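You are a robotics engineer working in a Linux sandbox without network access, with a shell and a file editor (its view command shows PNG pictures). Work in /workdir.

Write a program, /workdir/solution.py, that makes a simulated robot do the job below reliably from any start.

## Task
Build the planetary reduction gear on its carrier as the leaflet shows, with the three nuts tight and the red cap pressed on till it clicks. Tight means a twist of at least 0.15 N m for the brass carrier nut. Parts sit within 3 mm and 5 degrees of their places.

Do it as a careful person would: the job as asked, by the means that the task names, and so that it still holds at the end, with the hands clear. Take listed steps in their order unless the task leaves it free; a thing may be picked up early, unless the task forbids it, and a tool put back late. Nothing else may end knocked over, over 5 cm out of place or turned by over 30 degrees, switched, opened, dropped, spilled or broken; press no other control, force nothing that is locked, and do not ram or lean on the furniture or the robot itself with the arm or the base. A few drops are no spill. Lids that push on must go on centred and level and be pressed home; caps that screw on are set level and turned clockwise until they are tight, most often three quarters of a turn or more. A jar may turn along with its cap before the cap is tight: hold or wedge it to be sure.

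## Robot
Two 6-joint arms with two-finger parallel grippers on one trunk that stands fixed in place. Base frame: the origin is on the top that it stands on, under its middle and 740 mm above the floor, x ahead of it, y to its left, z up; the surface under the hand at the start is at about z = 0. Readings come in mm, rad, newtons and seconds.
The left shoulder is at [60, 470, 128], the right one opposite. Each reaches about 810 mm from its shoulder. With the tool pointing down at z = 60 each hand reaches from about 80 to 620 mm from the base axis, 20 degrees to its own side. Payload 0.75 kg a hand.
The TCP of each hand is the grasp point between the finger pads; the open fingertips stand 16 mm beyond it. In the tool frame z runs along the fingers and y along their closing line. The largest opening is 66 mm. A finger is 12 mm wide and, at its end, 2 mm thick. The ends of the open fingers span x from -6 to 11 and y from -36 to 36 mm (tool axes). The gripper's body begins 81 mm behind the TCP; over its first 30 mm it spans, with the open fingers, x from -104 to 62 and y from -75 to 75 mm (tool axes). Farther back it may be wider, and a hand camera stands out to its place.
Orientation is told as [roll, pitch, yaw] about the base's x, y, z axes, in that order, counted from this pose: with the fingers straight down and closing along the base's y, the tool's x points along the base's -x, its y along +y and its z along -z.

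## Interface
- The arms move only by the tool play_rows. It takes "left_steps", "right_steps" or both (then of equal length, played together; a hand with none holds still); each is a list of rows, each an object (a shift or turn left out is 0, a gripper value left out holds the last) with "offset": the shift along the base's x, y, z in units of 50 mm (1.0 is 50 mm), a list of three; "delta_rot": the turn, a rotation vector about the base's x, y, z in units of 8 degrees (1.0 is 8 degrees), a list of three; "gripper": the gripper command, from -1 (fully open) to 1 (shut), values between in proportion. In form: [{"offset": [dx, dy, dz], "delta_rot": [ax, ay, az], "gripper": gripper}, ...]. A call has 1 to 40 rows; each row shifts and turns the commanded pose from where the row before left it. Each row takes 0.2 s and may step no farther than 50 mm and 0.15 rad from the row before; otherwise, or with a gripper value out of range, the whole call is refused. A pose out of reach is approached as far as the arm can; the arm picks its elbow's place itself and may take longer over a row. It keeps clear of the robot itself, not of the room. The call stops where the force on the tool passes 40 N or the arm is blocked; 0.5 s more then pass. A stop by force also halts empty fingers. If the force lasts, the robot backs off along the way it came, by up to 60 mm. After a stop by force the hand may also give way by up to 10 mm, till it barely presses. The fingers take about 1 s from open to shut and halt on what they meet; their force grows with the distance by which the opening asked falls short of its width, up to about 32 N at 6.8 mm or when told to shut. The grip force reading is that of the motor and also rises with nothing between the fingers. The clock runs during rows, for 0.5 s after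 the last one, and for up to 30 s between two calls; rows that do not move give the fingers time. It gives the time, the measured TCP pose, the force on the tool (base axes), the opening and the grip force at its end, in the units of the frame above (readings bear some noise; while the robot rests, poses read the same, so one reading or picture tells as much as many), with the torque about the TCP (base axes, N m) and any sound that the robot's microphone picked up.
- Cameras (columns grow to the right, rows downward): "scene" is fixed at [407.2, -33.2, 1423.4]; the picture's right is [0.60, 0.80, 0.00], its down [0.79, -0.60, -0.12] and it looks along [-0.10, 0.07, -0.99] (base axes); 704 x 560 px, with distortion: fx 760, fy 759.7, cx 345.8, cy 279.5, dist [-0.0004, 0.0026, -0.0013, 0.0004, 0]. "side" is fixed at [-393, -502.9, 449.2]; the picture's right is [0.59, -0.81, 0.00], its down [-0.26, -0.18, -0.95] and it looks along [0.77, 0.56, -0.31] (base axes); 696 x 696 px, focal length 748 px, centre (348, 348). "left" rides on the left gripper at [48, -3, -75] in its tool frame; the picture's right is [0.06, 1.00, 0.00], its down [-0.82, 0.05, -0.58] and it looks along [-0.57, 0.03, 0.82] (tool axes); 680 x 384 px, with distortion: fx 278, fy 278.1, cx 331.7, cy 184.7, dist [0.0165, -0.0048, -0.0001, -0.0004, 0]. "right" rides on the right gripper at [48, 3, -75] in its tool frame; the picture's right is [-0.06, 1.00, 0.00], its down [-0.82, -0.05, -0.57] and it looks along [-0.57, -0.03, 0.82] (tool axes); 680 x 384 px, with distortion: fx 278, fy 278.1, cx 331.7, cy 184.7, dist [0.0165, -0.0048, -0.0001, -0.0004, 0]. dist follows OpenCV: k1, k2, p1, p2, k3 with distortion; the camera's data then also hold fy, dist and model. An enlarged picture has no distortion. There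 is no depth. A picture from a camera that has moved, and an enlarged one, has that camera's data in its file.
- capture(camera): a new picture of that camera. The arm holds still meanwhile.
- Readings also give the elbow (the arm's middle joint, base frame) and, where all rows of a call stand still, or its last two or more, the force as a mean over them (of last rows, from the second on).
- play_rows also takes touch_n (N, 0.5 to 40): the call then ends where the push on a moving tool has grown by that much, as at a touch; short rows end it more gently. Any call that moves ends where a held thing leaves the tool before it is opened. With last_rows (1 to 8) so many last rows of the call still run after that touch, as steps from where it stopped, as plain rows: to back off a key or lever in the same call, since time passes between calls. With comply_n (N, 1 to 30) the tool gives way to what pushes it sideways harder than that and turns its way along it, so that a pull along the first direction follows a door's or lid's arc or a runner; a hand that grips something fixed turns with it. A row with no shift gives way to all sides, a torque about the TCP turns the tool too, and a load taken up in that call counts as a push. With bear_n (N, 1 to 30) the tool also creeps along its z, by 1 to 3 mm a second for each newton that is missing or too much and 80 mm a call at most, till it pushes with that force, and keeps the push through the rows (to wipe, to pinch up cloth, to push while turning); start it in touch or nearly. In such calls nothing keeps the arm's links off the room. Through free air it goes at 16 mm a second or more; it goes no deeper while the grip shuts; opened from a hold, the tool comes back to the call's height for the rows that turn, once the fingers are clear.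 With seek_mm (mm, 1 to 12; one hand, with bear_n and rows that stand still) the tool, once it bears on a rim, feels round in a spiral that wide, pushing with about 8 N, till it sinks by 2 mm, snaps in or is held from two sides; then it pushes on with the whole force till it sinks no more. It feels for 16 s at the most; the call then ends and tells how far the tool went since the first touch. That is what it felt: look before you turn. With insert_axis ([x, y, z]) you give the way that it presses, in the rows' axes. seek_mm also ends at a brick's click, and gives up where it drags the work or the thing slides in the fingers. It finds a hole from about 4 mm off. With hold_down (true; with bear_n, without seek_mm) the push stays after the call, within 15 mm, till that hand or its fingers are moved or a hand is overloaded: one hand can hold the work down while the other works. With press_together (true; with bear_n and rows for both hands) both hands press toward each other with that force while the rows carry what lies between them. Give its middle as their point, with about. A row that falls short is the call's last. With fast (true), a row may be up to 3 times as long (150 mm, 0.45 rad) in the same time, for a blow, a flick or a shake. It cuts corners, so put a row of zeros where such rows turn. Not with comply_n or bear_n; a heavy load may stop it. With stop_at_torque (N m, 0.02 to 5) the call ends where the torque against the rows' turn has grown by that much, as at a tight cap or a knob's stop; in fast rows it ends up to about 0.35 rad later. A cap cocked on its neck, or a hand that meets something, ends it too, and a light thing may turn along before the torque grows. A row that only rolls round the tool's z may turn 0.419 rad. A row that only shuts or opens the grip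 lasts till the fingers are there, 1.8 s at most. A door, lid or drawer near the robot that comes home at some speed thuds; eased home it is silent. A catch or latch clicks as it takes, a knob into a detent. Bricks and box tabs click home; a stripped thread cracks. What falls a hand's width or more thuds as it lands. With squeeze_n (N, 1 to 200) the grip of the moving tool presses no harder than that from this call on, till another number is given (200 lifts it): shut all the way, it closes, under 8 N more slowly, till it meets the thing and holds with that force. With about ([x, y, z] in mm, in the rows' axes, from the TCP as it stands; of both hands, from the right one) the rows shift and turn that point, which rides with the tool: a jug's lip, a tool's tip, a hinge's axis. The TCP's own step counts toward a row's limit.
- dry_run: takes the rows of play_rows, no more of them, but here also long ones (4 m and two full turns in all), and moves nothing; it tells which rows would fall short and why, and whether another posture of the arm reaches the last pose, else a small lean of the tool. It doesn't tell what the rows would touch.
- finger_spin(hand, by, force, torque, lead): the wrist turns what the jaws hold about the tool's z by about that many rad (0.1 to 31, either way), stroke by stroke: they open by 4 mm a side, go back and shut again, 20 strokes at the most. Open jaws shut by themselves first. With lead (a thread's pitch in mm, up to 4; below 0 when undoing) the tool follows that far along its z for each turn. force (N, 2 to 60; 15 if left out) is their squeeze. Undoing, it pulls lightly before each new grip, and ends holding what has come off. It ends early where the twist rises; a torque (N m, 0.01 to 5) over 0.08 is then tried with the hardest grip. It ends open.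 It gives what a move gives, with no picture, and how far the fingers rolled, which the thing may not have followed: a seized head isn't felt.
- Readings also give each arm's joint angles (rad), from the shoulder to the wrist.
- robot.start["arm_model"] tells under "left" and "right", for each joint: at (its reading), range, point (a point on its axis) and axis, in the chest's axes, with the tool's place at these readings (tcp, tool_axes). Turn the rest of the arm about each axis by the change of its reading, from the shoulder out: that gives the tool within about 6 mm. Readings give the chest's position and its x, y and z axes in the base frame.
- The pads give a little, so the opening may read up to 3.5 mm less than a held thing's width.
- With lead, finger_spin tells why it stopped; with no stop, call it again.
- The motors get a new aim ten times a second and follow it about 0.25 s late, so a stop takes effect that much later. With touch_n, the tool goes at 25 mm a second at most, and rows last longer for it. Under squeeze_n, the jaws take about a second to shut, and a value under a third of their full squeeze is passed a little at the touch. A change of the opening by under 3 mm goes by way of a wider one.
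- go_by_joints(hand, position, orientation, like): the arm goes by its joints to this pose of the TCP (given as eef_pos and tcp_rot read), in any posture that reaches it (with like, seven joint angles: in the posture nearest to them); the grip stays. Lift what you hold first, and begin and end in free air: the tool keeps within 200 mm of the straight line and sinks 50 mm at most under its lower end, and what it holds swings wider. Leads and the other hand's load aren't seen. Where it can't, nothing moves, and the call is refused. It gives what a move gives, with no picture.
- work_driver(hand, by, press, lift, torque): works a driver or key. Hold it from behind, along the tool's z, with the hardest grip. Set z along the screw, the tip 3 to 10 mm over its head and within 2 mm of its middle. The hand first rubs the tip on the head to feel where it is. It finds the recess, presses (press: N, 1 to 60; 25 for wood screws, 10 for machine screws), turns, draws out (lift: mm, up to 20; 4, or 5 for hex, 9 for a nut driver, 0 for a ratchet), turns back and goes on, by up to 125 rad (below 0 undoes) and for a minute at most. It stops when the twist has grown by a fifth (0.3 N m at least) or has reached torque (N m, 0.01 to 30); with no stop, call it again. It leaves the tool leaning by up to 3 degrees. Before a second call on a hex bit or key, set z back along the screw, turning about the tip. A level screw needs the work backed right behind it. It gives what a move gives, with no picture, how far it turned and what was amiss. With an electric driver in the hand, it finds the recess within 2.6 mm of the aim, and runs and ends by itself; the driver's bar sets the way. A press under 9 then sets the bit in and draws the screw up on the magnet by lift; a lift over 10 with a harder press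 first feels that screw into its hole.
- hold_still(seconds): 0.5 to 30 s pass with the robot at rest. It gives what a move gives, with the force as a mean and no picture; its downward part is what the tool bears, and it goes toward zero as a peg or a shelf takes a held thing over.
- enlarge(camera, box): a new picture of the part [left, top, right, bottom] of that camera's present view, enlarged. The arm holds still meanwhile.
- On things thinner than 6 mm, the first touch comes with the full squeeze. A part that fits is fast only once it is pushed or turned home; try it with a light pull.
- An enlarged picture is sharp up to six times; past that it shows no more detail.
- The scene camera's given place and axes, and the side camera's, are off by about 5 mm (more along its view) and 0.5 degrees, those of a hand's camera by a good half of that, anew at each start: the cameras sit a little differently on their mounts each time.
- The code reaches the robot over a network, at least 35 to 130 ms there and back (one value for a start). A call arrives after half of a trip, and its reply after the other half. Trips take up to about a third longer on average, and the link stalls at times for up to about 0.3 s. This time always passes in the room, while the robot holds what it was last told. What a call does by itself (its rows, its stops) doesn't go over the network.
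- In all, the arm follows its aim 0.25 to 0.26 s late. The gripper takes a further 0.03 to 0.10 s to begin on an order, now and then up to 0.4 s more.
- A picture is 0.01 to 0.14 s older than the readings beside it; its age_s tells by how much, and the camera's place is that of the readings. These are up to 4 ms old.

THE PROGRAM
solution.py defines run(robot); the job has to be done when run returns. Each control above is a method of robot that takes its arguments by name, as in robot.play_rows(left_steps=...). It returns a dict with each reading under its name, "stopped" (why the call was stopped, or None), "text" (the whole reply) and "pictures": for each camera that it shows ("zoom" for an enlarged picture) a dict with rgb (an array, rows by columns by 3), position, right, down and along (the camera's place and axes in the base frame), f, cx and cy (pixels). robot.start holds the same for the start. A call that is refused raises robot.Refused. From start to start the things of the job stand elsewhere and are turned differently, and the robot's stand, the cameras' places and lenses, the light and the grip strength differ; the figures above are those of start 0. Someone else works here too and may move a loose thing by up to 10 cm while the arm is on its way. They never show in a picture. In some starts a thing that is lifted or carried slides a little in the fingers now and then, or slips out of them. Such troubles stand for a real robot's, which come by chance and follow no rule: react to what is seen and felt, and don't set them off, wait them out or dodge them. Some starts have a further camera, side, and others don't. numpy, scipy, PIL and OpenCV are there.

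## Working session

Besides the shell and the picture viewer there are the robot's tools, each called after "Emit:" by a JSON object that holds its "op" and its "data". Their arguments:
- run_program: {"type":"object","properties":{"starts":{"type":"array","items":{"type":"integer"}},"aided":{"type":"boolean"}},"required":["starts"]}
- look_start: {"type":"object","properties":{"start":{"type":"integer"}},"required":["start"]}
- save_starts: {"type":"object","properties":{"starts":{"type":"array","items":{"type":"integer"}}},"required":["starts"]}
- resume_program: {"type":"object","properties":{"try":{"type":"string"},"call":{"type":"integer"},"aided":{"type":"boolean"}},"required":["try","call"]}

Start 0 reads:
clock: 0.0
left_eef_pos: [341.1, 90.2, 242.5]
left_tcp_rot: [0.019, 0.014, -0.005]
left_contact_force: [-0.6, -0.6, 0.0]
left_wrist_torque: [-0.04, -0.04, -0.01]
left_grip_width: 66.0
left_grip_force: 0.1
left_joint angles: [0.934, 0.457, 0.0, 0.874, 0.0, 1.834, 0.927]
left_elbow: [171.1, 321.0, 370.8]
right_eef_pos: [391.6, -296.6, 244.1]
right_tcp_rot: [-0.011, 0.017, 0.005]
right_contact_force: [0.6, 0.6, 1.0]
right_wrist_torque: [0.01, -0.03, -0.02]
right_grip_width: 66.0
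right_grip_force: 0.0
right_joint angles: [0.482, 0.066, 0.0, 1.436, 0.0, 1.66, 0.476]
right_elbow: [130.0, -432.9, 423.1]
chest position: [0.2, -0.1, 128.2]
chest axes: [[1.0, 0.0, 0.0], [0.0, 1.0, 0.0], [0.0, 0.0, 1.0]]
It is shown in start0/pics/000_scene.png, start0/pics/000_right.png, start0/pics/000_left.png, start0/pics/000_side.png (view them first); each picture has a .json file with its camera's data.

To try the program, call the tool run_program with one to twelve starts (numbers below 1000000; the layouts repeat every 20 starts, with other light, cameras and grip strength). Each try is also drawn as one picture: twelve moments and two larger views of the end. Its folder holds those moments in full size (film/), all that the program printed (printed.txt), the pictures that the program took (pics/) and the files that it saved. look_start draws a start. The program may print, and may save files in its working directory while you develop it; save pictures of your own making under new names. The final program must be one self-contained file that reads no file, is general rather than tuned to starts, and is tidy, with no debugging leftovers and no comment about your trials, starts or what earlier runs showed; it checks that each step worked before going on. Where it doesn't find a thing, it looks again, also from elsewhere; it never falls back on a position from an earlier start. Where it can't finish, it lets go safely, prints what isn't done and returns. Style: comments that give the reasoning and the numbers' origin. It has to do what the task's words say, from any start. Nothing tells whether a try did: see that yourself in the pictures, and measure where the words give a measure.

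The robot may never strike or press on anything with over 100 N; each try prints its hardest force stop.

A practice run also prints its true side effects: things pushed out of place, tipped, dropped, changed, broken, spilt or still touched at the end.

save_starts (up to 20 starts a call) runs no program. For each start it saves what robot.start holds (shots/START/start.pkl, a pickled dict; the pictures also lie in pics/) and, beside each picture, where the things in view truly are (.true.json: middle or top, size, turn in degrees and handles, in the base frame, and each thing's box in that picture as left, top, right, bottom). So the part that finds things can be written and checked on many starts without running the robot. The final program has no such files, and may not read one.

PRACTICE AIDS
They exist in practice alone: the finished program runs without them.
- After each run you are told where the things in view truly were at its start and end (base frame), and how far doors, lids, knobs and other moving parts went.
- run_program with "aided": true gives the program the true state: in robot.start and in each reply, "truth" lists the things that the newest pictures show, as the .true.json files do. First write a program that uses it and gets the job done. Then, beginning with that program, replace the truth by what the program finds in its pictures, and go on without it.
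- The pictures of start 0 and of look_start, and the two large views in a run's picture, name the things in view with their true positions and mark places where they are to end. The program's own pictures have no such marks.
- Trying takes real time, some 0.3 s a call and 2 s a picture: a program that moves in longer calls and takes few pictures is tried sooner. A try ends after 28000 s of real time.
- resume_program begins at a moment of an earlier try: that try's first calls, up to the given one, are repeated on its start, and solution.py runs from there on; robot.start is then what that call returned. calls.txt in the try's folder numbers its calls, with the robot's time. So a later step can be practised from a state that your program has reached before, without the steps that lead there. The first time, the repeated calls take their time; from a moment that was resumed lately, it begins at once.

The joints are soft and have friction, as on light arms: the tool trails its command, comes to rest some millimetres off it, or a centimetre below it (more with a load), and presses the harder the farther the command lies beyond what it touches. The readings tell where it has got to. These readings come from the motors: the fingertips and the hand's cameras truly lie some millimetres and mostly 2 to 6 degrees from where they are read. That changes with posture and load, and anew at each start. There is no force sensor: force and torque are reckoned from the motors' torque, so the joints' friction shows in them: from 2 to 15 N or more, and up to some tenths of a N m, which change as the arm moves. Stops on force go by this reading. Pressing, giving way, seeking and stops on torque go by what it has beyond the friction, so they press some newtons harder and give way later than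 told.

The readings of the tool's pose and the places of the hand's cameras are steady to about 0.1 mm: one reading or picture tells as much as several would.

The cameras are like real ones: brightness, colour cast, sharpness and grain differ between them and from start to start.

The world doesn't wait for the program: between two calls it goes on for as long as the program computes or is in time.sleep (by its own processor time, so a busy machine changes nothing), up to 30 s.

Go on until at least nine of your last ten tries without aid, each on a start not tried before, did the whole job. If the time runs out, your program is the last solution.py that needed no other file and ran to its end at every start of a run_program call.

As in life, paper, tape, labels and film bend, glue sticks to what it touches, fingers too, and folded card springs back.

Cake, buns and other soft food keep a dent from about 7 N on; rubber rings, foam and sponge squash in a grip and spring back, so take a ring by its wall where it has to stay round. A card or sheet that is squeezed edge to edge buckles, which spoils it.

```bash
cd /workdir; ls -laR . | head -60; for f in start0/pics/*.json; do echo $f; cat $f; echo; done
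```

```text
.:
total 16
drwxr-xr-x  4 agent agent 4096 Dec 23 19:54 .
drwxr-xr-x 22 root  root  4096 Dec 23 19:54 ..
drwxr-xr-x  2 agent agent 4096 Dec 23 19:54 pics
drwxr-xr-x  3 agent agent 4096 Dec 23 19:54 start0

./pics:
total 8
drwxr-xr-x 2 agent agent 4096 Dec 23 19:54 .
drwxr-xr-x 4 agent agent 4096 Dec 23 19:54 ..

./start0:
total 12
drwxr-xr-x 3 agent agent 4096 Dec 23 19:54 .
drwxr-xr-x 4 agent agent 4096 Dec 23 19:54 ..
drwxr-xr-x 2 agent agent 4096 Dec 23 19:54 pics

./start0/pics:
total 1884
drwxr-xr-x 2 agent agent   4096 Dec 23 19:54 .
drwxr-xr-x 3 agent agent   4096 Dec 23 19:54 ..
-rw-r--r-- 1 agent agent    274 Jan  1  1970 000_left.json
-rw-r--r-- 1 agent agent 347799 Jan  1  1970 000_left.png
-rw-r--r-- 1 agent agent    278 Jan  1  1970 000_right.json
-rw-r--r-- 1 agent agent 342323 Jan  1  1970 000_right.png
-rw-r--r-- 1 agent agent    274 Jan  1  1970 000_scene.json
-rw-r--r-- 1 agent agent 497588 Jan  1  1970 000_scene.png
-rw-r--r-- 1 agent agent    197 Jan  1  1970 000_side.json
-rw-r--r-- 1 agent agent 711711 Jan  1  1970 000_side.png
start0/pics/000_left.json
{"position": [294.0, 86.9, 318.9], "right": [-0.0539, 0.9983, 0.0192], "down": [0.8248, 0.0337, 0.5644], "along": [0.5629, 0.0462, -0.8253], "f": 278.0, "cx": 331.7, "cy": 184.7, "fy": 278.1, "dist": [0.0165, -0.0048, -0.0001, -0.0004, 0], "model": "radial", "age_s": 0.105}
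start0/pics/000_right.json
{"position": [344.9, -292.4, 320.2], "right": [0.0558, 0.9984, -0.0108], "down": [0.8273, -0.0402, 0.5602], "along": [0.5589, -0.0401, -0.8282], "f": 278.0, "cx": 331.7, "cy": 184.7, "fy": 278.1, "dist": [0.0165, -0.0048, -0.0001, -0.0004, 0], "model": "radial", "age_s": 0.103}
start0/pics/000_scene.json
{"position": [407.2, -33.2, 1423.4], "right": [0.6044, 0.7966, 0.0], "down": [0.7909, -0.6001, -0.1199], "along": [-0.0955, 0.0724, -0.9928], "f": 760.0, "cx": 345.8, "cy": 279.5, "fy": 759.7, "dist": [-0.0004, 0.0026, -0.0013, 0.0004, 0], "model": "radial", "age_s": 0.085}
start0/pics/000_side.json
{"position": [-393.0, -502.9, 449.2], "right": [0.5856, -0.8106, 0.0], "down": [-0.2551, -0.1843, -0.9492], "along": [0.7694, 0.5559, -0.3147], "f": 748.1, "cx": 348.0, "cy": 348.0, "age_s": 0.088}
```

View /workdir/start0/pics/000_scene.png

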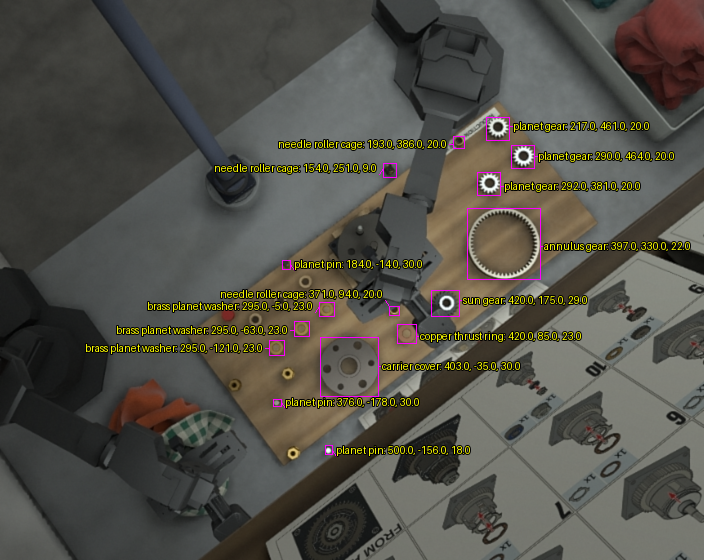

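View /workdir/start0/pics/000_right.png

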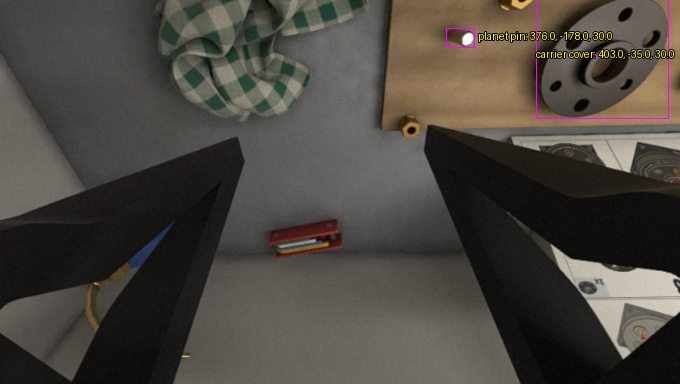

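View /workdir/start0/pics/000_left.png

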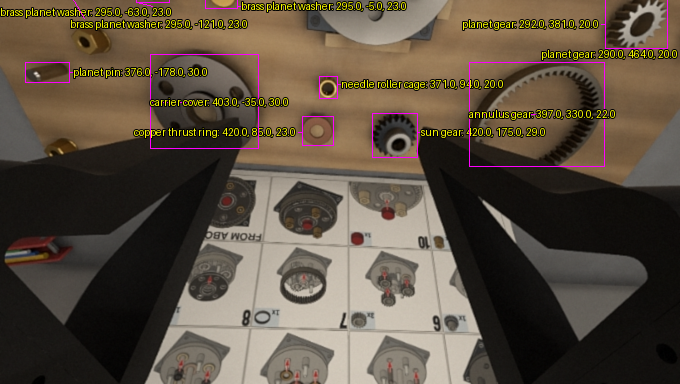

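View /workdir/start0/pics/000_side.png

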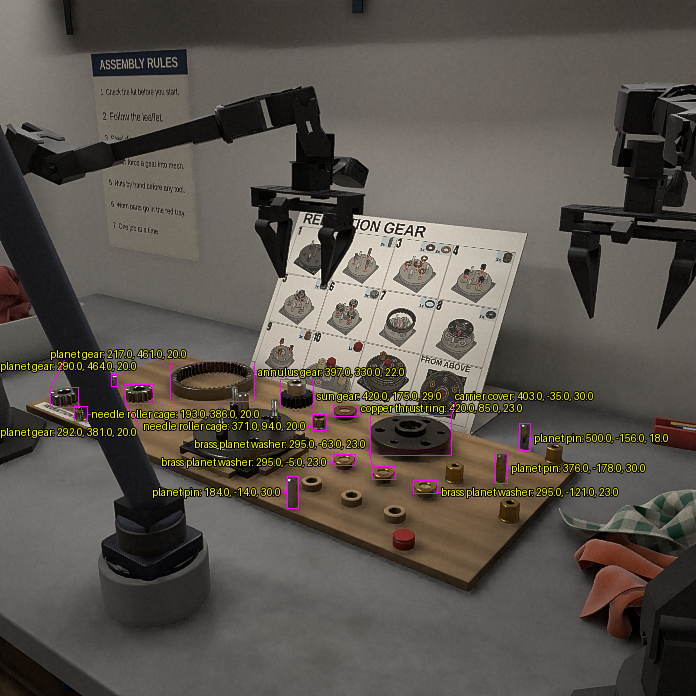

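Emit:
{"op": "save_starts", "data": {"starts": [0,1,2,3,4,5,6,7,8,9,10,11,12,13,14,15,16,17,18,19]}}

```text
shots/0: start.pkl, pics/000_scene.true.json, pics/000_right.true.json, pics/000_left.true.json, pics/000_side.true.json
shots/1: start.pkl, pics/000_scene.true.json, pics/000_right.true.json, pics/000_left.true.json, pics/000_side.true.json
shots/2: start.pkl, pics/000_scene.true.json, pics/000_right.true.json, pics/000_left.true.json, pics/000_side.true.json
shots/3: start.pkl, pics/000_scene.true.json, pics/000_right.true.json, pics/000_left.true.json, pics/000_side.true.json
shots/4: start.pkl, pics/000_scene.true.json, pics/000_right.true.json, pics/000_left.true.json, pics/000_side.true.json
shots/5: start.pkl, pics/000_scene.true.json, pics/000_right.true.json, pics/000_left.true.json, pics/000_side.true.json
shots/6: start.pkl, pics/000_scene.true.json, pics/000_right.true.json, pics/000_left.true.json, pics/000_side.true.json
shots/7: start.pkl, pics/000_scene.true.json, pics/000_right.true.json, pics/000_left.true.json, pics/000_side.true.json
shots/8: start.pkl, pics/000_scene.true.json, pics/000_right.true.json, pics/000_left.true.json, pics/000_side.true.json
shots/9: start.pkl, pics/000_scene.true.json, pics/000_right.true.json, pics/000_left.true.json, pics/000_side.true.json
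shots/10: start.pkl, pics/000_scene.true.json, pics/000_right.true.json, pics/000_left.true.json, pics/000_side.true.json
shots/11: start.pkl, pics/000_scene.true.json, pics/000_right.true.json, pics/000_left.true.json, pics/000_side.true.json
shots/12: start.pkl, pics/000_scene.true.json, pics/000_right.true.json, pics/000_left.true.json, pics/000_side.true.json
shots/13: start.pkl, pics/000_scene.true.json, pics/000_right.true.json, pics/000_left.true.json, pics/000_side.true.json
shots/14: start.pkl, pics/000_scene.true.json, pics/000_right.true.json, pics/000_left.true.json, pics/000_side.true.json
shots/15: start.pkl, pics/000_scene.true.json, pics/000_right.true.json, pics/000_left.true.json, pics/000_side.true.json
shots/16: start.pkl, pics/000_scene.true.json, pics/000_right.true.json, pics/000_left.true.json, pics/000_side.true.json
shots/17: start.pkl, pics/000_scene.true.json, pics/000_right.true.json, pics/000_left.true.json, pics/000_side.true.json
shots/18: start.pkl, pics/000_scene.true.json, pics/000_right.true.json, pics/000_left.true.json, pics/000_side.true.json
shots/19: start.pkl, pics/000_scene.true.json, pics/000_right.true.json, pics/000_left.true.json, pics/000_side.true.json
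```

```bash
cd /workdir; nproc; free -g; python3 -c "import numpy, scipy, cv2, PIL, sys; print(sys.version, numpy.__version__, scipy.__version__, cv2.__version__, PIL.__version__)"; pip list 2>/dev/null | head -50
```

```text
2
               total        used        free      shared  buff/cache   available
Mem:               3           0           3           0           0           3
Swap:              0           0           0
3.13.15 (main, Aug  5 2026, 12:25:43) [GCC 15.3.0] 2.3.5 1.16.1 4.12.0 12.3.0
```

```bash
cd /workdir; ls shots/0 shots/0/pics; cat shots/0/pics/000_scene.true.json; echo; python3 -c "
import pickle
d=pickle.load(open('shots/0/start.pkl','rb'))
for k,v in d.items():
    if k=='pictures':
        for c,p in v.items():
            print(c,{a:(b if a!='rgb' else b.shape) for a,b in p.items()})
    else: print(k,repr(v))
"
```

```text
shots/0:
pics
start.pkl

shots/0/pics:
000_left.json
000_left.png
000_left.true.json
000_right.json
000_right.png
000_right.true.json
000_scene.json
000_scene.png
000_scene.true.json
000_side.json
000_side.png
000_side.true.json
{"time_s": 0.0, "things": [{"name": "planet pin", "centre": [500.0, -156.0, 18.0], "size": [12.0, 12.0, 36.0], "yaw": 43.0, "tilt": 0, "foot_top_z": [0.0, 36.0], "box": [325, 445, 332, 454]}, {"name": "brass planet washer", "centre": [295.0, -5.0, 23.0], "size": [27.0, 27.0, 3.0], "yaw": -90.0, "tilt": 0, "foot_top_z": [21.0, 24.0], "box": [319, 302, 334, 316]}, {"name": "needle roller cage", "centre": [193.0, 386.0, 20.0], "size": [18.0, 18.0, 16.0], "yaw": 65.0, "tilt": 0, "foot_top_z": [12.0, 28.0], "box": [453, 136, 464, 148]}, {"name": "planet gear", "centre": [290.0, 464.0, 20.0], "size": [40.0, 40.0, 16.0], "yaw": 129.0, "tilt": 0, "foot_top_z": [12.0, 28.0], "box": [511, 145, 534,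 168]}, {"name": "planet pin", "centre": [184.0, -14.0, 30.0], "size": [12.0, 12.0, 36.0], "yaw": 88.0, "tilt": 0, "foot_top_z": [12.0, 48.0], "box": [282, 260, 290, 269]}, {"name": "brass planet washer", "centre": [295.0, -63.0, 23.0], "size": [27.0, 27.0, 3.0], "yaw": -90.0, "tilt": 0, "foot_top_z": [21.0, 24.0], "box": [294, 321, 309, 336]}, {"name": "needle roller cage", "centre": [371.0, 94.0, 20.0], "size": [18.0, 18.0, 16.0], "yaw": 3.0, "tilt": 0, "foot_top_z": [12.0, 28.0], "box": [389, 306, 399, 315]}, {"name": "planet gear", "centre": [292.0, 381.0, 20.0], "size": [40.0, 40.0, 16.0], "yaw": 65.0, "tilt": 0, "foot_top_z": [12.0, 28.0], "box": [477, 172, 500, 195]}, {"name": "planet pin", "centre": [376.0, -178.0, 30.0], "size": [12.0, 12.0, 36.0], "yaw": 28.0, "tilt": 0, "foot_top_z": [12.0, 48.0], "box": [273, 399, 281, 406]}, {"name": "brass planet washer", "centre": [295.0, -121.0, 23.0], "size": [27.0, 27.0, 3.0], "yaw": -90.0, "tilt": 0, "foot_top_z": [21.0, 24.0], "box": [269, 340, 284, 355]}, {"name": "needle roller cage", "centre": [154.0, 251.0, 9.0], "size": [18.0, 18.0, 16.0], "yaw": -92.0, "tilt": 90, "foot_top_z": [-3.0, 21.0], "box": [383, 163, 396, 177]}, {"name": "planet gear", "centre": [217.0, 461.0, 20.0], "size": [40.0, 40.0, 16.0], "yaw": 38.0, "tilt": 0, "foot_top_z": [12.0, 28.0], "box": [486, 117, 509, 140]}, {"name": "copper thrust ring", "centre": [420.0, 85.0, 23.0], "size": [35.0, 35.0, 3.0], "yaw": -90.0, "tilt": 0, "foot_top_z": [21.0, 24.0], "box": [397, 324, 416, 343]}, {"name": "sun gear", "centre": [420.0, 175.0, 29.0], "size": [49.0, 49.0, 34.0], "yaw": -90.0, "tilt": 0, "foot_top_z": [12.0, 47.0], "box": [431, 290, 459, 316]}, {"name": "annulus gear", "centre": [397.0, 330.0, 22.0], "size": [132.0, 130.0, 19.0], "yaw": -90.0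, "tilt": 0, "foot_top_z": [12.0, 31.0], "box": [467, 208, 540, 279]}, {"name": "carrier cover", "centre": [403.0, -35.0, 30.0], "size": [108.0, 106.0, 18.0], "yaw": -90.0, "tilt": 0, "foot_top_z": [21.0, 39.0], "box": [320, 337, 378, 396]}]}
stopped None
text 'clock: 0.0\nleft_eef_pos: [341.1, 90.2, 242.5]\nleft_tcp_rot: [0.019, 0.014, -0.005]\nleft_contact_force: [-0.6, -0.6, 0.0]\nleft_wrist_torque: [-0.04, -0.04, -0.01]\nleft_grip_width: 66.0\nleft_grip_force: 0.1\nleft_joint angles: [0.934, 0.457, 0.0, 0.874, 0.0, 1.834, 0.927]\nleft_elbow: [171.1, 321.0, 370.8]\nright_eef_pos: [391.6, -296.6, 244.1]\nright_tcp_rot: [-0.011, 0.017, 0.005]\nright_contact_force: [0.6, 0.6, 1.0]\nright_wrist_torque: [0.01, -0.03, -0.02]\nright_grip_width: 66.0\nright_grip_force: 0.0\nright_joint angles: [0.482, 0.066, 0.0, 1.436, 0.0, 1.66, 0.476]\nright_elbow: [130.0, -432.9, 423.1]\nchest position: [0.2, -0.1, 128.2]\nchest axes: [[1.0, 0.0, 0.0], [0.0, 1.0, 0.0], [0.0, 0.0, 1.0]]'
clock 0.0
left_eef_pos [341.1, 90.2, 242.5]
left_tcp_rot [0.019, 0.014, -0.005]
left_contact_force [-0.6, -0.6, 0.0]
left_wrist_torque [-0.04, -0.04, -0.01]
left_grip_width 66.0
left_grip_force 0.1
left_joint angles [0.934, 0.457, 0.0, 0.874, 0.0, 1.834, 0.927]
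left_elbow [171.1, 321.0, 370.8]
right_eef_pos [391.6, -296.6, 244.1]
right_tcp_rot [-0.011, 0.017, 0.005]
right_contact_force [0.6, 0.6, 1.0]
right_wrist_torque [0.01, -0.03, -0.02]
right_grip_width 66.0
right_grip_force 0.0
right_joint angles [0.482, 0.066, 0.0, 1.436, 0.0, 1.66, 0.476]
right_elbow [130.0, -432.9, 423.1]
chest position [0.2, -0.1, 128.2]
chest axes [[1.0, 0.0, 0.0], [0.0, 1.0, 0.0], [0.0, 0.0, 1.0]]
scene {'position': array([ 407.2,  -33.2, 1423.4]), 'right': array([0.6044, 0.7966, 0.    ]), 'down': array([ 0.7909, -0.6001, -0.1199]), 'along': array([-0.0955,  0.0724, -0.9928]), 'f': 760.0, 'cx': 345.8, 'cy': 279.5, 'fy': 759.7, 'dist': array([-0.0004,  0.0026, -0.0013,  0.0004,  0.    ]), 'model': 'radial', 'age_s': 0.085, 'rgb': (560, 704, 3)}
right {'position': array([ 344.9, -292.4,  320.2]), 'right': array([ 0.0558,  0.9984, -0.0108]), 'down': array([ 0.8273, -0.0402,  0.5602]), 'along': array([ 0.5589, -0.0401, -0.8282]), 'f': 278.0, 'cx': 331.7, 'cy': 184.7, 'fy': 278.1, 'dist': array([ 0.0165, -0.0048, -0.0001, -0.0004,  0.    ]), 'model': 'radial', 'age_s': 0.103, 'rgb': (384, 680, 3)}
left {'position': array([294. ,  86.9, 318.9]), 'right': array([-0.0539,  0.9983,  0.0192]), 'down': array([0.8248, 0.0337, 0.5644]), 'along': array([ 0.5629,  0.0462, -0.8253]), 'f': 278.0, 'cx': 331.7, 'cy': 184.7, 'fy': 278.1, 'dist': array([ 0.0165, -0.0048, -0.0001, -0.0004,  0.    ]), 'model': 'radial', 'age_s': 0.105, 'rgb': (384, 680, 3)}
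side {'position': array([-393. , -502.9,  449.2]), 'right': array([ 0.5856, -0.8106,  0.    ]), 'down': array([-0.2551, -0.1843, -0.9492]), 'along': array([ 0.7694,  0.5559, -0.3147]), 'f': 748.1, 'cx': 348.0, 'cy': 348.0, 'age_s': 0.088, 'rgb': (696, 696, 3)}
arm_model {'left': {'at': [0.93358, 0.45658, 0.0, 0.87493, 0.00052, 1.83347, 0.92747], 'range': [[-3.05433, 3.05433], [-1.81514, 1.22173], [0.0, 0.0], [0.03491, 3.10669], [-3.05433, 3.05433], [-1.8326, 2.19911], [-3.05433, 3.05433]], 'point': [[60.0, 470.0, -48.0], [60.0, 470.0, 0.0], [60.0, 470.0, 0.0], [170.5, 320.7, 243.0], [286.1, 164.6, 290.4], [343.9, 86.5, 314.1], [342.4, 88.4, 209.4]], 'axis': [[0.0, 0.0, -1.0], [0.8037, 0.595, 0.0], [0.0, 0.0, 0.0], [0.8037, 0.595, 0.0], [-0.578, 0.7808, -0.237], [0.8038, 0.5949, -0.0006], [0.0144, -0.0185, 0.9997]], 'slides': [False, False, False, False, False, False, False], 'tcp': [341.1, 90.2, 114.5], 'tool_axes': [[-0.9999, 0.0053, 0.0137], [0.0055, 0.9998, 0.0184], [-0.0136, 0.0185, -0.9997]]}, 'right': {'at': [0.48206, 0.06597, 0.0, 1.43728, 0.0, 1.65946, 0.47665], 'range': [[-3.05433, 3.05433], [-1.81514, 1.22173], [0.0, 0.0], [0.03491, 3.10669], [-3.05433, 3.05433], [-1.8326, 2.19911], [-3.05433, 3.05433]], 'point': [[60.0, -470.0, -48.0], [60.0, -470.0, 0.0], [60.0, -470.0, 0.0], [130.2, -433.3, 295.5], [307.0, -340.8, 309.0], [395.4, -294.5, 315.7], [393.4, -295.5, 211.0]], 'axis': [[0.0, 0.0, 1.0], [-0.4637, 0.886, 0.0], [0.0, 0.0, 0.0], [-0.4637, 0.886, 0.0], [0.884, 0.4626, 0.0675], [-0.4636, 0.886, -0.0001], [-0.0186, -0.0098, -0.9998]], 'slides': [False, False, False, False, False, False, False], 'tcp': [391.7, -296.5, 116.0], 'tool_axes': [[-0.9998, -0.0045, 0.0179], [-0.0047, 0.9999, -0.0097], [-0.0178, -0.0098, -0.9998]]}}
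```

```bash
cd /workdir; mkdir -p tools view; cat > tools/mont.py <<'E'
import sys
from PIL import Image, ImageDraw
def mont(files,out,cols,scale=1.0,labels=None):
    ims=[Image.open(f).convert('RGB') if isinstance(f,str) else Image.fromarray(f) for f in files]
    w=int(max(i.width for i in ims)*scale);h=int(max(i.height for i in ims)*scale)
    rows=(len(ims)+cols-1)//cols
    M=Image.new('RGB',(w*cols,h*rows))
    for k,i in enumerate(ims):
        i=i.resize((int(i.width*scale),int(i.height*scale)),Image.LANCZOS)
        d=ImageDraw.Draw(i); d.text((3,3),labels[k] if labels else (files[k][-24:] if isinstance(files[k],str) else str(k)),fill=(255,255,0))
        M.paste(i,((k%cols)*w,(k//cols)*h))
    M.save(out)
if __name__=='__main__':
    mont(sys.argv[4:],sys.argv[1],int(sys.argv[2]),float(sys.argv[3]))
E
python3 tools/mont.py view/m1.png 3 0.9 shots/{0,1,2,3,4,5}/pics/000_scene.png
python3 tools/mont.py view/m2.png 4 0.7 shots/{6,7,8,9,10,11,12,13,14,15,16,17}/pics/000_scene.png
python3 - <<'E'
import json,glob
for s in range(20):
    th={}
    for f in glob.glob(f'/workdir/shots/{s}/pics/*.true.json'):
        for t in json.load(open(f))['things']:
            th[(t['name'],tuple(t['centre']))]=t
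    print('start',s)
    for k in sorted(th):
        t=th[k]; print('   ',t['name'],t['centre'],t['size'] if s==0 else '',t['yaw'],t['tilt'], {a:b for a,b in t.items() if a not in('name','centre','size','yaw','tilt','foot_top_z','box')})
    if s>2: break
E
```

```text
start 0
    annulus gear [397.0, 330.0, 22.0] [132.0, 130.0, 19.0] -90.0 0 {}
    brass planet washer [295.0, -121.0, 23.0] [27.0, 27.0, 3.0] -90.0 0 {}
    brass planet washer [295.0, -63.0, 23.0] [27.0, 27.0, 3.0] -90.0 0 {}
    brass planet washer [295.0, -5.0, 23.0] [27.0, 27.0, 3.0] -90.0 0 {}
    carrier cover [403.0, -35.0, 30.0] [108.0, 106.0, 18.0] -90.0 0 {}
    copper thrust ring [420.0, 85.0, 23.0] [35.0, 35.0, 3.0] -90.0 0 {}
    needle roller cage [154.0, 251.0, 9.0] [18.0, 18.0, 16.0] -92.0 90 {}
    needle roller cage [193.0, 386.0, 20.0] [18.0, 18.0, 16.0] 65.0 0 {}
    needle roller cage [371.0, 94.0, 20.0] [18.0, 18.0, 16.0] 3.0 0 {}
    planet gear [217.0, 461.0, 20.0] [40.0, 40.0, 16.0] 38.0 0 {}
    planet gear [290.0, 464.0, 20.0] [40.0, 40.0, 16.0] 129.0 0 {}
    planet gear [292.0, 381.0, 20.0] [40.0, 40.0, 16.0] 65.0 0 {}
    planet pin [184.0, -14.0, 30.0] [12.0, 12.0, 36.0] 88.0 0 {}
    planet pin [376.0, -178.0, 30.0] [12.0, 12.0, 36.0] 28.0 0 {}
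    planet pin [500.0, -156.0, 18.0] [12.0, 12.0, 36.0] 43.0 0 {}
    sun gear [420.0, 175.0, 29.0] [49.0, 49.0, 34.0] -90.0 0 {}
start 1
    annulus gear [395.0, 393.0, 22.0]  -121.0 0 {}
    brass planet washer [345.0, -171.0, 23.0]  -90.0 0 {}
    brass planet washer [345.0, -113.0, 23.0]  -90.0 0 {}
    brass planet washer [345.0, -55.0, 23.0]  -90.0 0 {}
    carrier cover [453.0, -85.0, 30.0]  -90.0 0 {}
    copper thrust ring [470.0, 35.0, 23.0]  -90.0 0 {}
    needle roller cage [185.0, 264.0, 8.0]  -35.0 0 {}
    needle roller cage [345.0, 218.0, 20.0]  -146.0 0 {}
    needle roller cage [463.0, 189.0, 20.0]  92.0 0 {}
    planet gear [199.0, 160.0, 8.0]  -141.0 0 {}
    planet gear [260.0, 308.0, 20.0]  -179.0 0 {}
    planet gear [281.0, 183.0, 20.0]  91.0 0 {}
    planet pin [235.0, 258.0, 30.0]  61.0 0 {}
    planet pin [287.0, -214.0, 30.0]  -80.0 0 {}
    planet pin [479.0, -314.0, 6.0]  179.0 90 {}
    sun gear [470.0, 125.0, 29.0]  -90.0 0 {}
start 2
    annulus gear [447.0, 330.0, 22.0]  -90.0 0 {}
    brass planet washer [345.0, -121.0, 23.0]  -90.0 0 {}
    brass planet washer [345.0, -63.0, 23.0]  -90.0 0 {}
    brass planet washer [345.0, -5.0, 23.0]  -90.0 0 {}
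    carrier cover [453.0, -35.0, 30.0]  -90.0 0 {}
    copper thrust ring [470.0, 85.0, 23.0]  -90.0 0 {}
    needle roller cage [262.0, 334.0, 20.0]  21.0 0 {}
    needle roller cage [424.0, 158.0, 20.0]  62.0 0 {}
    needle roller cage [478.0, 141.0, 20.0]  110.0 0 {}
    planet gear [184.0, -31.0, 8.0]  -79.0 0 {}
    planet gear [202.0, 461.0, 8.0]  94.0 0 {}
    planet gear [277.0, 509.0, 16.0]  -150.0 28 {}
    planet pin [199.0, -166.0, 18.0]  106.0 0 {}
    planet pin [206.0, -90.0, 6.0]  70.0 90 {}
    planet pin [249.0, -231.0, 30.0]  72.0 0 {}
    sun gear [213.0, 277.0, 25.0]  -113.0 24 {}
start 3
    annulus gear [447.0, 330.0, 22.0]  -90.0 0 {}
    brass planet washer [345.0, -121.0, 23.0]  -90.0 0 {}
    brass planet washer [345.0, -63.0, 23.0]  -90.0 0 {}
    brass planet washer [345.0, -5.0, 23.0]  -90.0 0 {}
    carrier cover [453.0, -35.0, 30.0]  -90.0 0 {}
    copper thrust ring [470.0, 85.0, 23.0]  -90.0 0 {}
    needle roller cage [280.0, 413.0, 20.0]  119.0 0 {}
    needle roller cage [368.0, 227.0, 20.0]  119.0 0 {}
    needle roller cage [403.0, 59.0, 20.0]  -176.0 0 {}
    planet gear [213.0, 289.0, 15.0]  -95.0 25 {}
    planet gear [220.0, 377.0, 18.0]  15.0 39 {}
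    planet gear [250.0, 508.0, 17.0]  -10.0 30 {}
    planet pin [325.0, -191.0, 30.0]  -110.0 0 {}
    planet pin [459.0, -216.0, 30.0]  15.0 0 {}
    planet pin [564.0, -109.0, 18.0]  143.0 0 {}
    sun gear [455.0, 171.0, 29.0]  29.0 0 {}
```

View /workdir/view/m1.png

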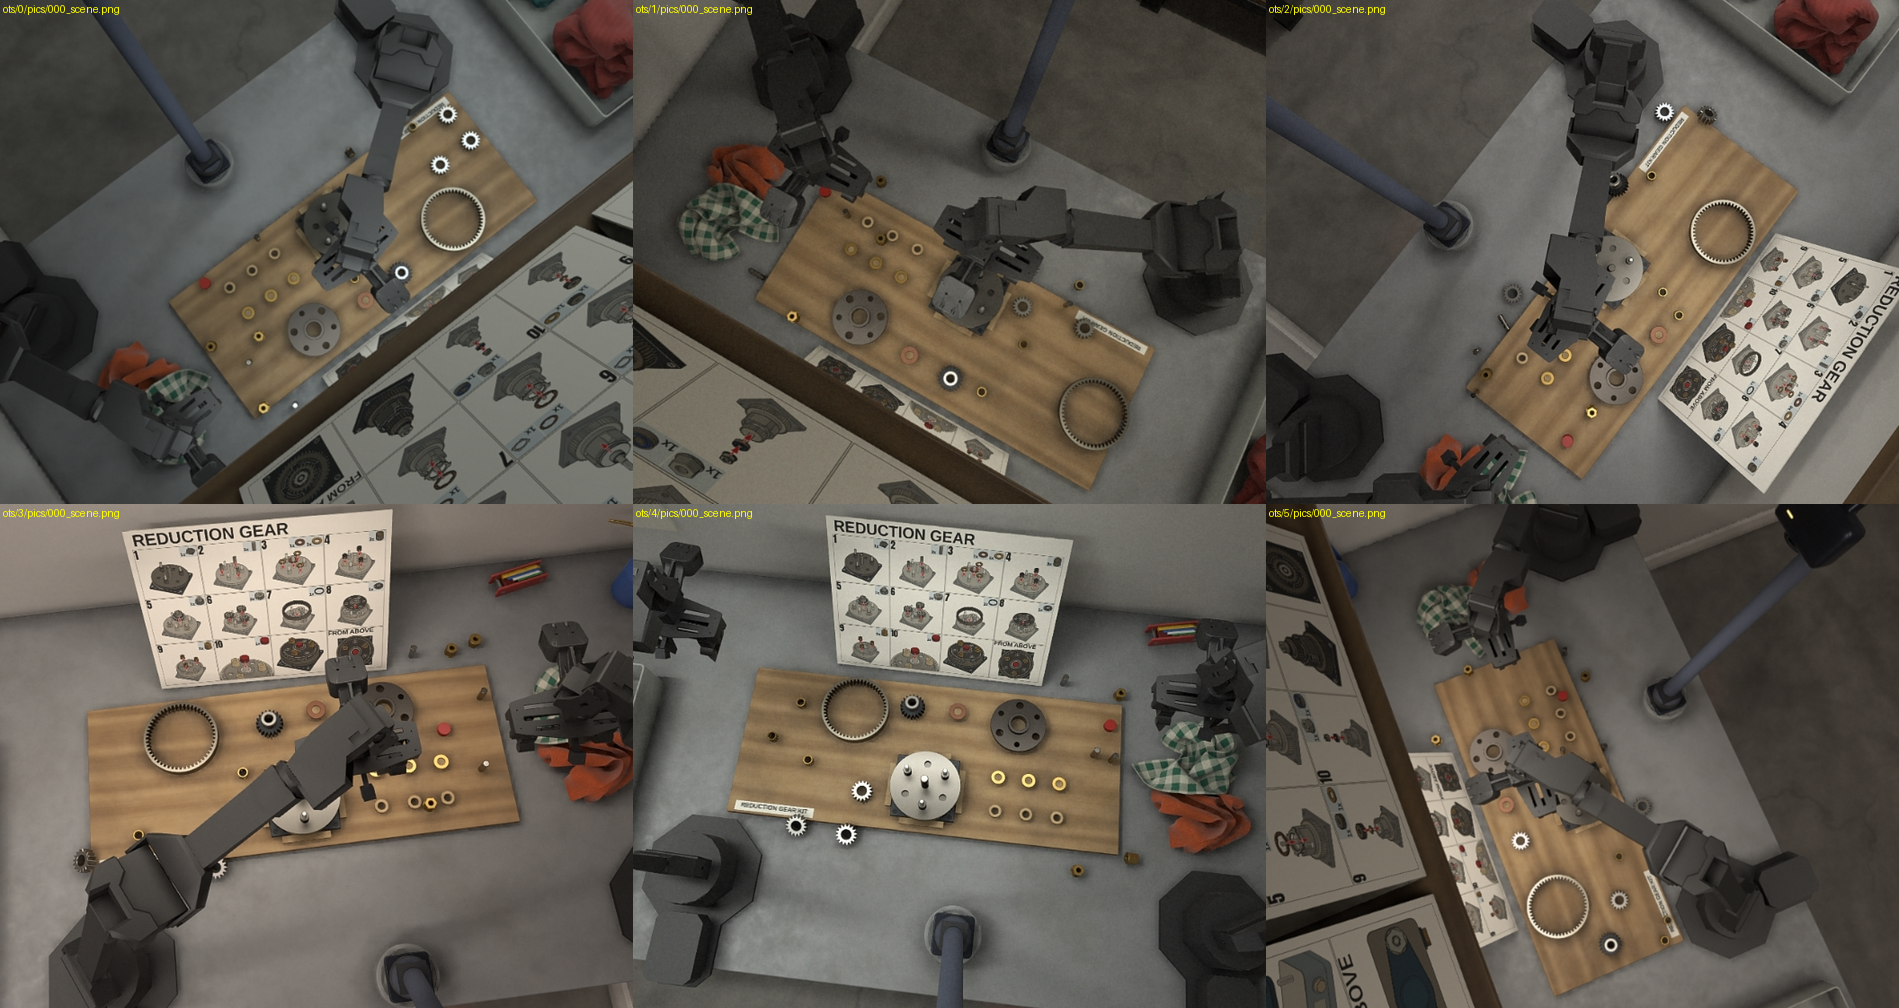

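View /workdir/view/m2.png

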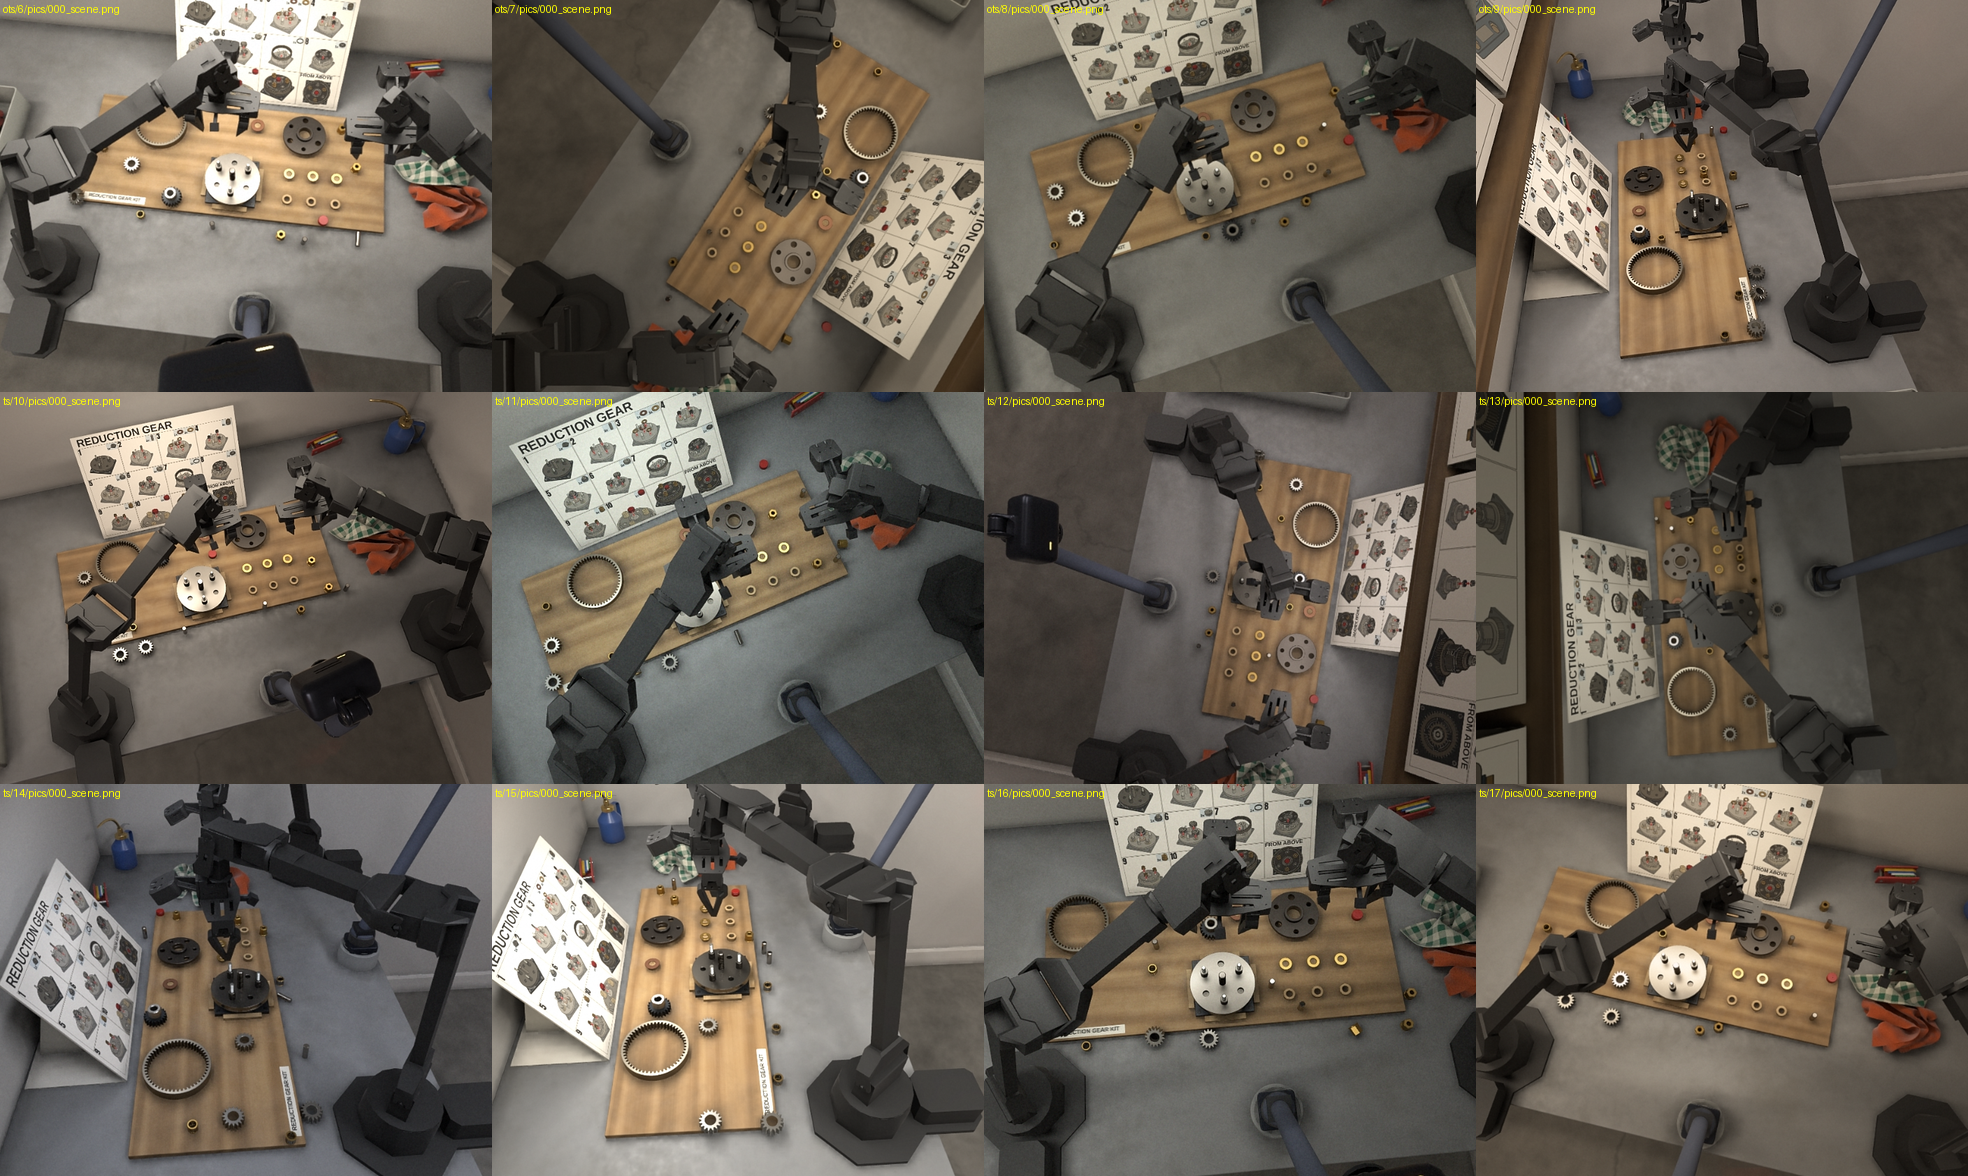

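```bash
cd /workdir; cat > solution.py <<'E'
from PIL import Image
def run(robot):
    print(robot.start['pictures'].keys())
    print([m for m in dir(robot) if not m.startswith('_')])
    k=0
    for box in ([210,10,490,210],[215,45,355,125],[345,50,490,130],[218,90,355,165],[345,100,490,170],[220,130,355,200],[340,135,480,205],[265,260,385,370],[190,180,390,280],[380,210,560,370]):
        r=robot.enlarge(camera='scene',box=box)
        p=r['pictures']['zoom']
        print({a:(b if a!='rgb' else b.shape) for a,b in p.items()})
        print(r['text'])
        Image.fromarray(p['rgb']).save(f'z{k}.png');k+=1
E
python3 - <<'E'
import pickle
for s in range(20):
    d=pickle.load(open(f'/workdir/shots/{s}/start.pkl','rb'))
    p=d['pictures']
    print(s,list(p),p['scene']['position'],p['scene']['f'],p['scene']['rgb'].shape, p['side']['position'] if 'side' in p else None,p['left']['f'],p['left']['rgb'].shape,d['left_eef_pos'],d['right_eef_pos'],d['chest position'],d['arm_model']['left']['point'][1])
E
```

```text
0 ['scene', 'right', 'left', 'side'] [ 407.2  -33.2 1423.4] 760.0 (560, 704, 3) [-393.  -502.9  449.2] 278.0 (384, 680, 3) [341.1, 90.2, 242.5] [391.6, -296.6, 244.1] [0.2, -0.1, 128.2] [60.0, 470.0, 0.0]
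1 ['scene', 'right', 'left', 'side'] [ 470.7  107.  1122.9] 621.7 (560, 704, 3) [-359.2 -566.6  522.6] 278.0 (384, 680, 3) [279.8, 72.6, 289.2] [296.9, -192.1, 275.6] [-0.0, -0.0, 127.8] [60.0, 470.0, 0.0]
2 ['scene', 'right', 'left', 'side'] [ 270.9   55.9 1096.1] 585.2 (560, 704, 3) [103.5 964.  538.3] 278.0 (384, 680, 3) [287.8, 27.5, 263.0] [330.9, -255.1, 244.8] [-0.1, -0.2, 128.2] [60.0, 470.0, 0.0]
3 ['scene', 'right', 'left', 'side'] [  44.3  144.2 1106.9] 714.8 (560, 704, 3) [ 581.3 1020.9  458. ] 278.0 (384, 680, 3) [281.4, 65.7, 275.5] [286.1, -208.1, 278.1] [-0.1, 0.1, 128.0] [60.0, 470.0, 0.0]
4 ['scene', 'right', 'left', 'side'] [   3.6   18.  1086.6] 639.6 (560, 704, 3) [ 89.  952.6 424.5] 278.0 (384, 680, 3) [395.0, 468.9, 238.4] [349.1, -316.1, 244.8] [0.0, 0.2, 128.0] [60.0, 470.0, 0.0]
5 ['scene', 'right', 'left', 'side'] [ 340.7  301.2 1422.9] 708.8 (560, 704, 3) [ 12.8 919.8 535. ] 278.0 (384, 680, 3) [337.7, 103.9, 242.7] [305.0, -178.1, 244.0] [0.0, 0.1, 128.0] [60.0, 470.0, 0.0]
6 ['scene', 'right', 'left', 'side'] [ -91.1   16.7 1019.1] 630.4 (560, 704, 3) [352.  985.8 365.6] 278.0 (384, 680, 3) [337.0, 104.6, 242.7] [293.6, -197.0, 277.4] [0.0, -0.0, 128.0] [60.0, 470.0, 0.0]
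7 ['scene', 'right', 'left', 'side'] [ 254.3 -120.1 1101.2] 644.4 (560, 704, 3) [-587.4 1237.8 1047.8] 278.0 (384, 680, 3) [286.6, 36.3, 275.6] [314.1, -276.3, 277.0] [0.1, 0.0, 128.1] [60.0, 470.0, 0.0]
8 ['scene', 'right', 'left', 'side'] [ 104.9  152.7 1095.6] 674.4 (560, 704, 3) [ 24.7 975.1 442.4] 278.0 (384, 680, 3) [323.5, 141.9, 243.0] [303.4, -182.0, 288.0] [-0.1, 0.1, 128.0] [60.0, 470.0, 0.0]
9 ['scene', 'right', 'left', 'side'] [ 405.6 1095.8  995.1] 760.0 (560, 704, 3) [ -8.1 966.4 433.4] 278.0 (384, 680, 3) [341.8, 87.7, 242.5] [315.8, -157.3, 286.9] [0.1, 0.1, 128.0] [60.0, 470.0, 0.0]
10 ['scene', 'right', 'left', 'side'] [-218.   157.1 1358.4] 760.0 (560, 704, 3) [613.4 845.  556.3] 278.0 (384, 680, 3) [340.2, 94.6, 242.8] [323.0, -140.8, 243.2] [-0.0, -0.1, 128.0] [60.0, 470.0, 0.0]
11 ['scene', 'right', 'left', 'side'] [  85.7  121.7 1095.7] 656.1 (560, 704, 3) [532.4 925.3 563.1] 278.0 (384, 680, 3) [278.9, 75.8, 283.7] [300.0, -185.8, 244.0] [-0.0, -0.1, 128.0] [60.0, 470.0, 0.0]
12 ['scene', 'right', 'left', 'side'] [ 217.2 -128.3 1495.7] 760.0 (560, 704, 3) [-48.1 990.5 484.9] 278.0 (384, 680, 3) [285.0, 43.1, 268.3] [334.8, -250.9, 267.4] [-0.2, -0.1, 128.2] [60.0, 470.0, 0.0]
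13 ['scene', 'right', 'left', 'side'] [ 313.5  142.9 1083.2] 530.1 (560, 704, 3) [-247.8 1510.1  824. ] 278.0 (384, 680, 3) [342.8, 83.4, 242.6] [264.6, -115.2, 286.4] [0.0, 0.0, 128.0] [60.0, 470.0, 0.0]
14 ['scene', 'right', 'left', 'side'] [366.2 894.6 737.4] 652.6 (560, 704, 3) [  33.7 -132.8 1079.6] 278.0 (384, 680, 3) [347.9, 231.8, 244.2] [340.0, -90.2, 242.5] [-0.1, -0.1, 127.9] [60.0, 470.0, 0.0]
15 ['scene', 'right', 'left', 'side'] [316.1 867.7 762.4] 652.6 (560, 704, 3) [ -46.5 -189.7 1391.9] 278.0 (384, 680, 3) [319.3, 150.0, 243.1] [330.3, -122.6, 263.8] [0.1, 0.1, 128.0] [60.0, 470.0, 0.0]
16 ['scene', 'right', 'left', 'side'] [ -50.2   92.7 1040. ] 741.5 (560, 704, 3) [173.8 923.7 402.5] 278.0 (384, 680, 3) [278.2, 79.4, 280.2] [324.9, -136.0, 243.2] [0.0, -0.1, 128.0] [60.0, 470.0, 0.0]
17 ['scene', 'right', 'left', 'side'] [   3.6  -20.7 1034.9] 659.0 (560, 704, 3) [-237.  -517.6  530. ] 278.0 (384, 680, 3) [349.9, 48.0, 242.1] [332.6, -253.3, 244.3] [0.1, -0.0, 128.1] [60.0, 470.0, 0.0]
18 ['scene', 'right', 'left', 'side'] [   3.9  -23.8 1031.4] 605.4 (560, 704, 3) [112.5 954.2 516.2] 278.0 (384, 680, 3) [327.6, 131.7, 242.9] [327.5, -131.4, 243.2] [-0.1, 0.0, 128.1] [60.0, 470.0, 0.0]
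19 ['scene', 'right', 'left', 'side'] [  92.   -22.8 1060.4] 620.5 (560, 704, 3) [387.9 892.5 417.3] 278.0 (384, 680, 3) [349.0, 54.0, 242.0] [310.1, -281.5, 302.6] [-0.0, 0.0, 128.3] [60.0, 470.0, 0.0]
```

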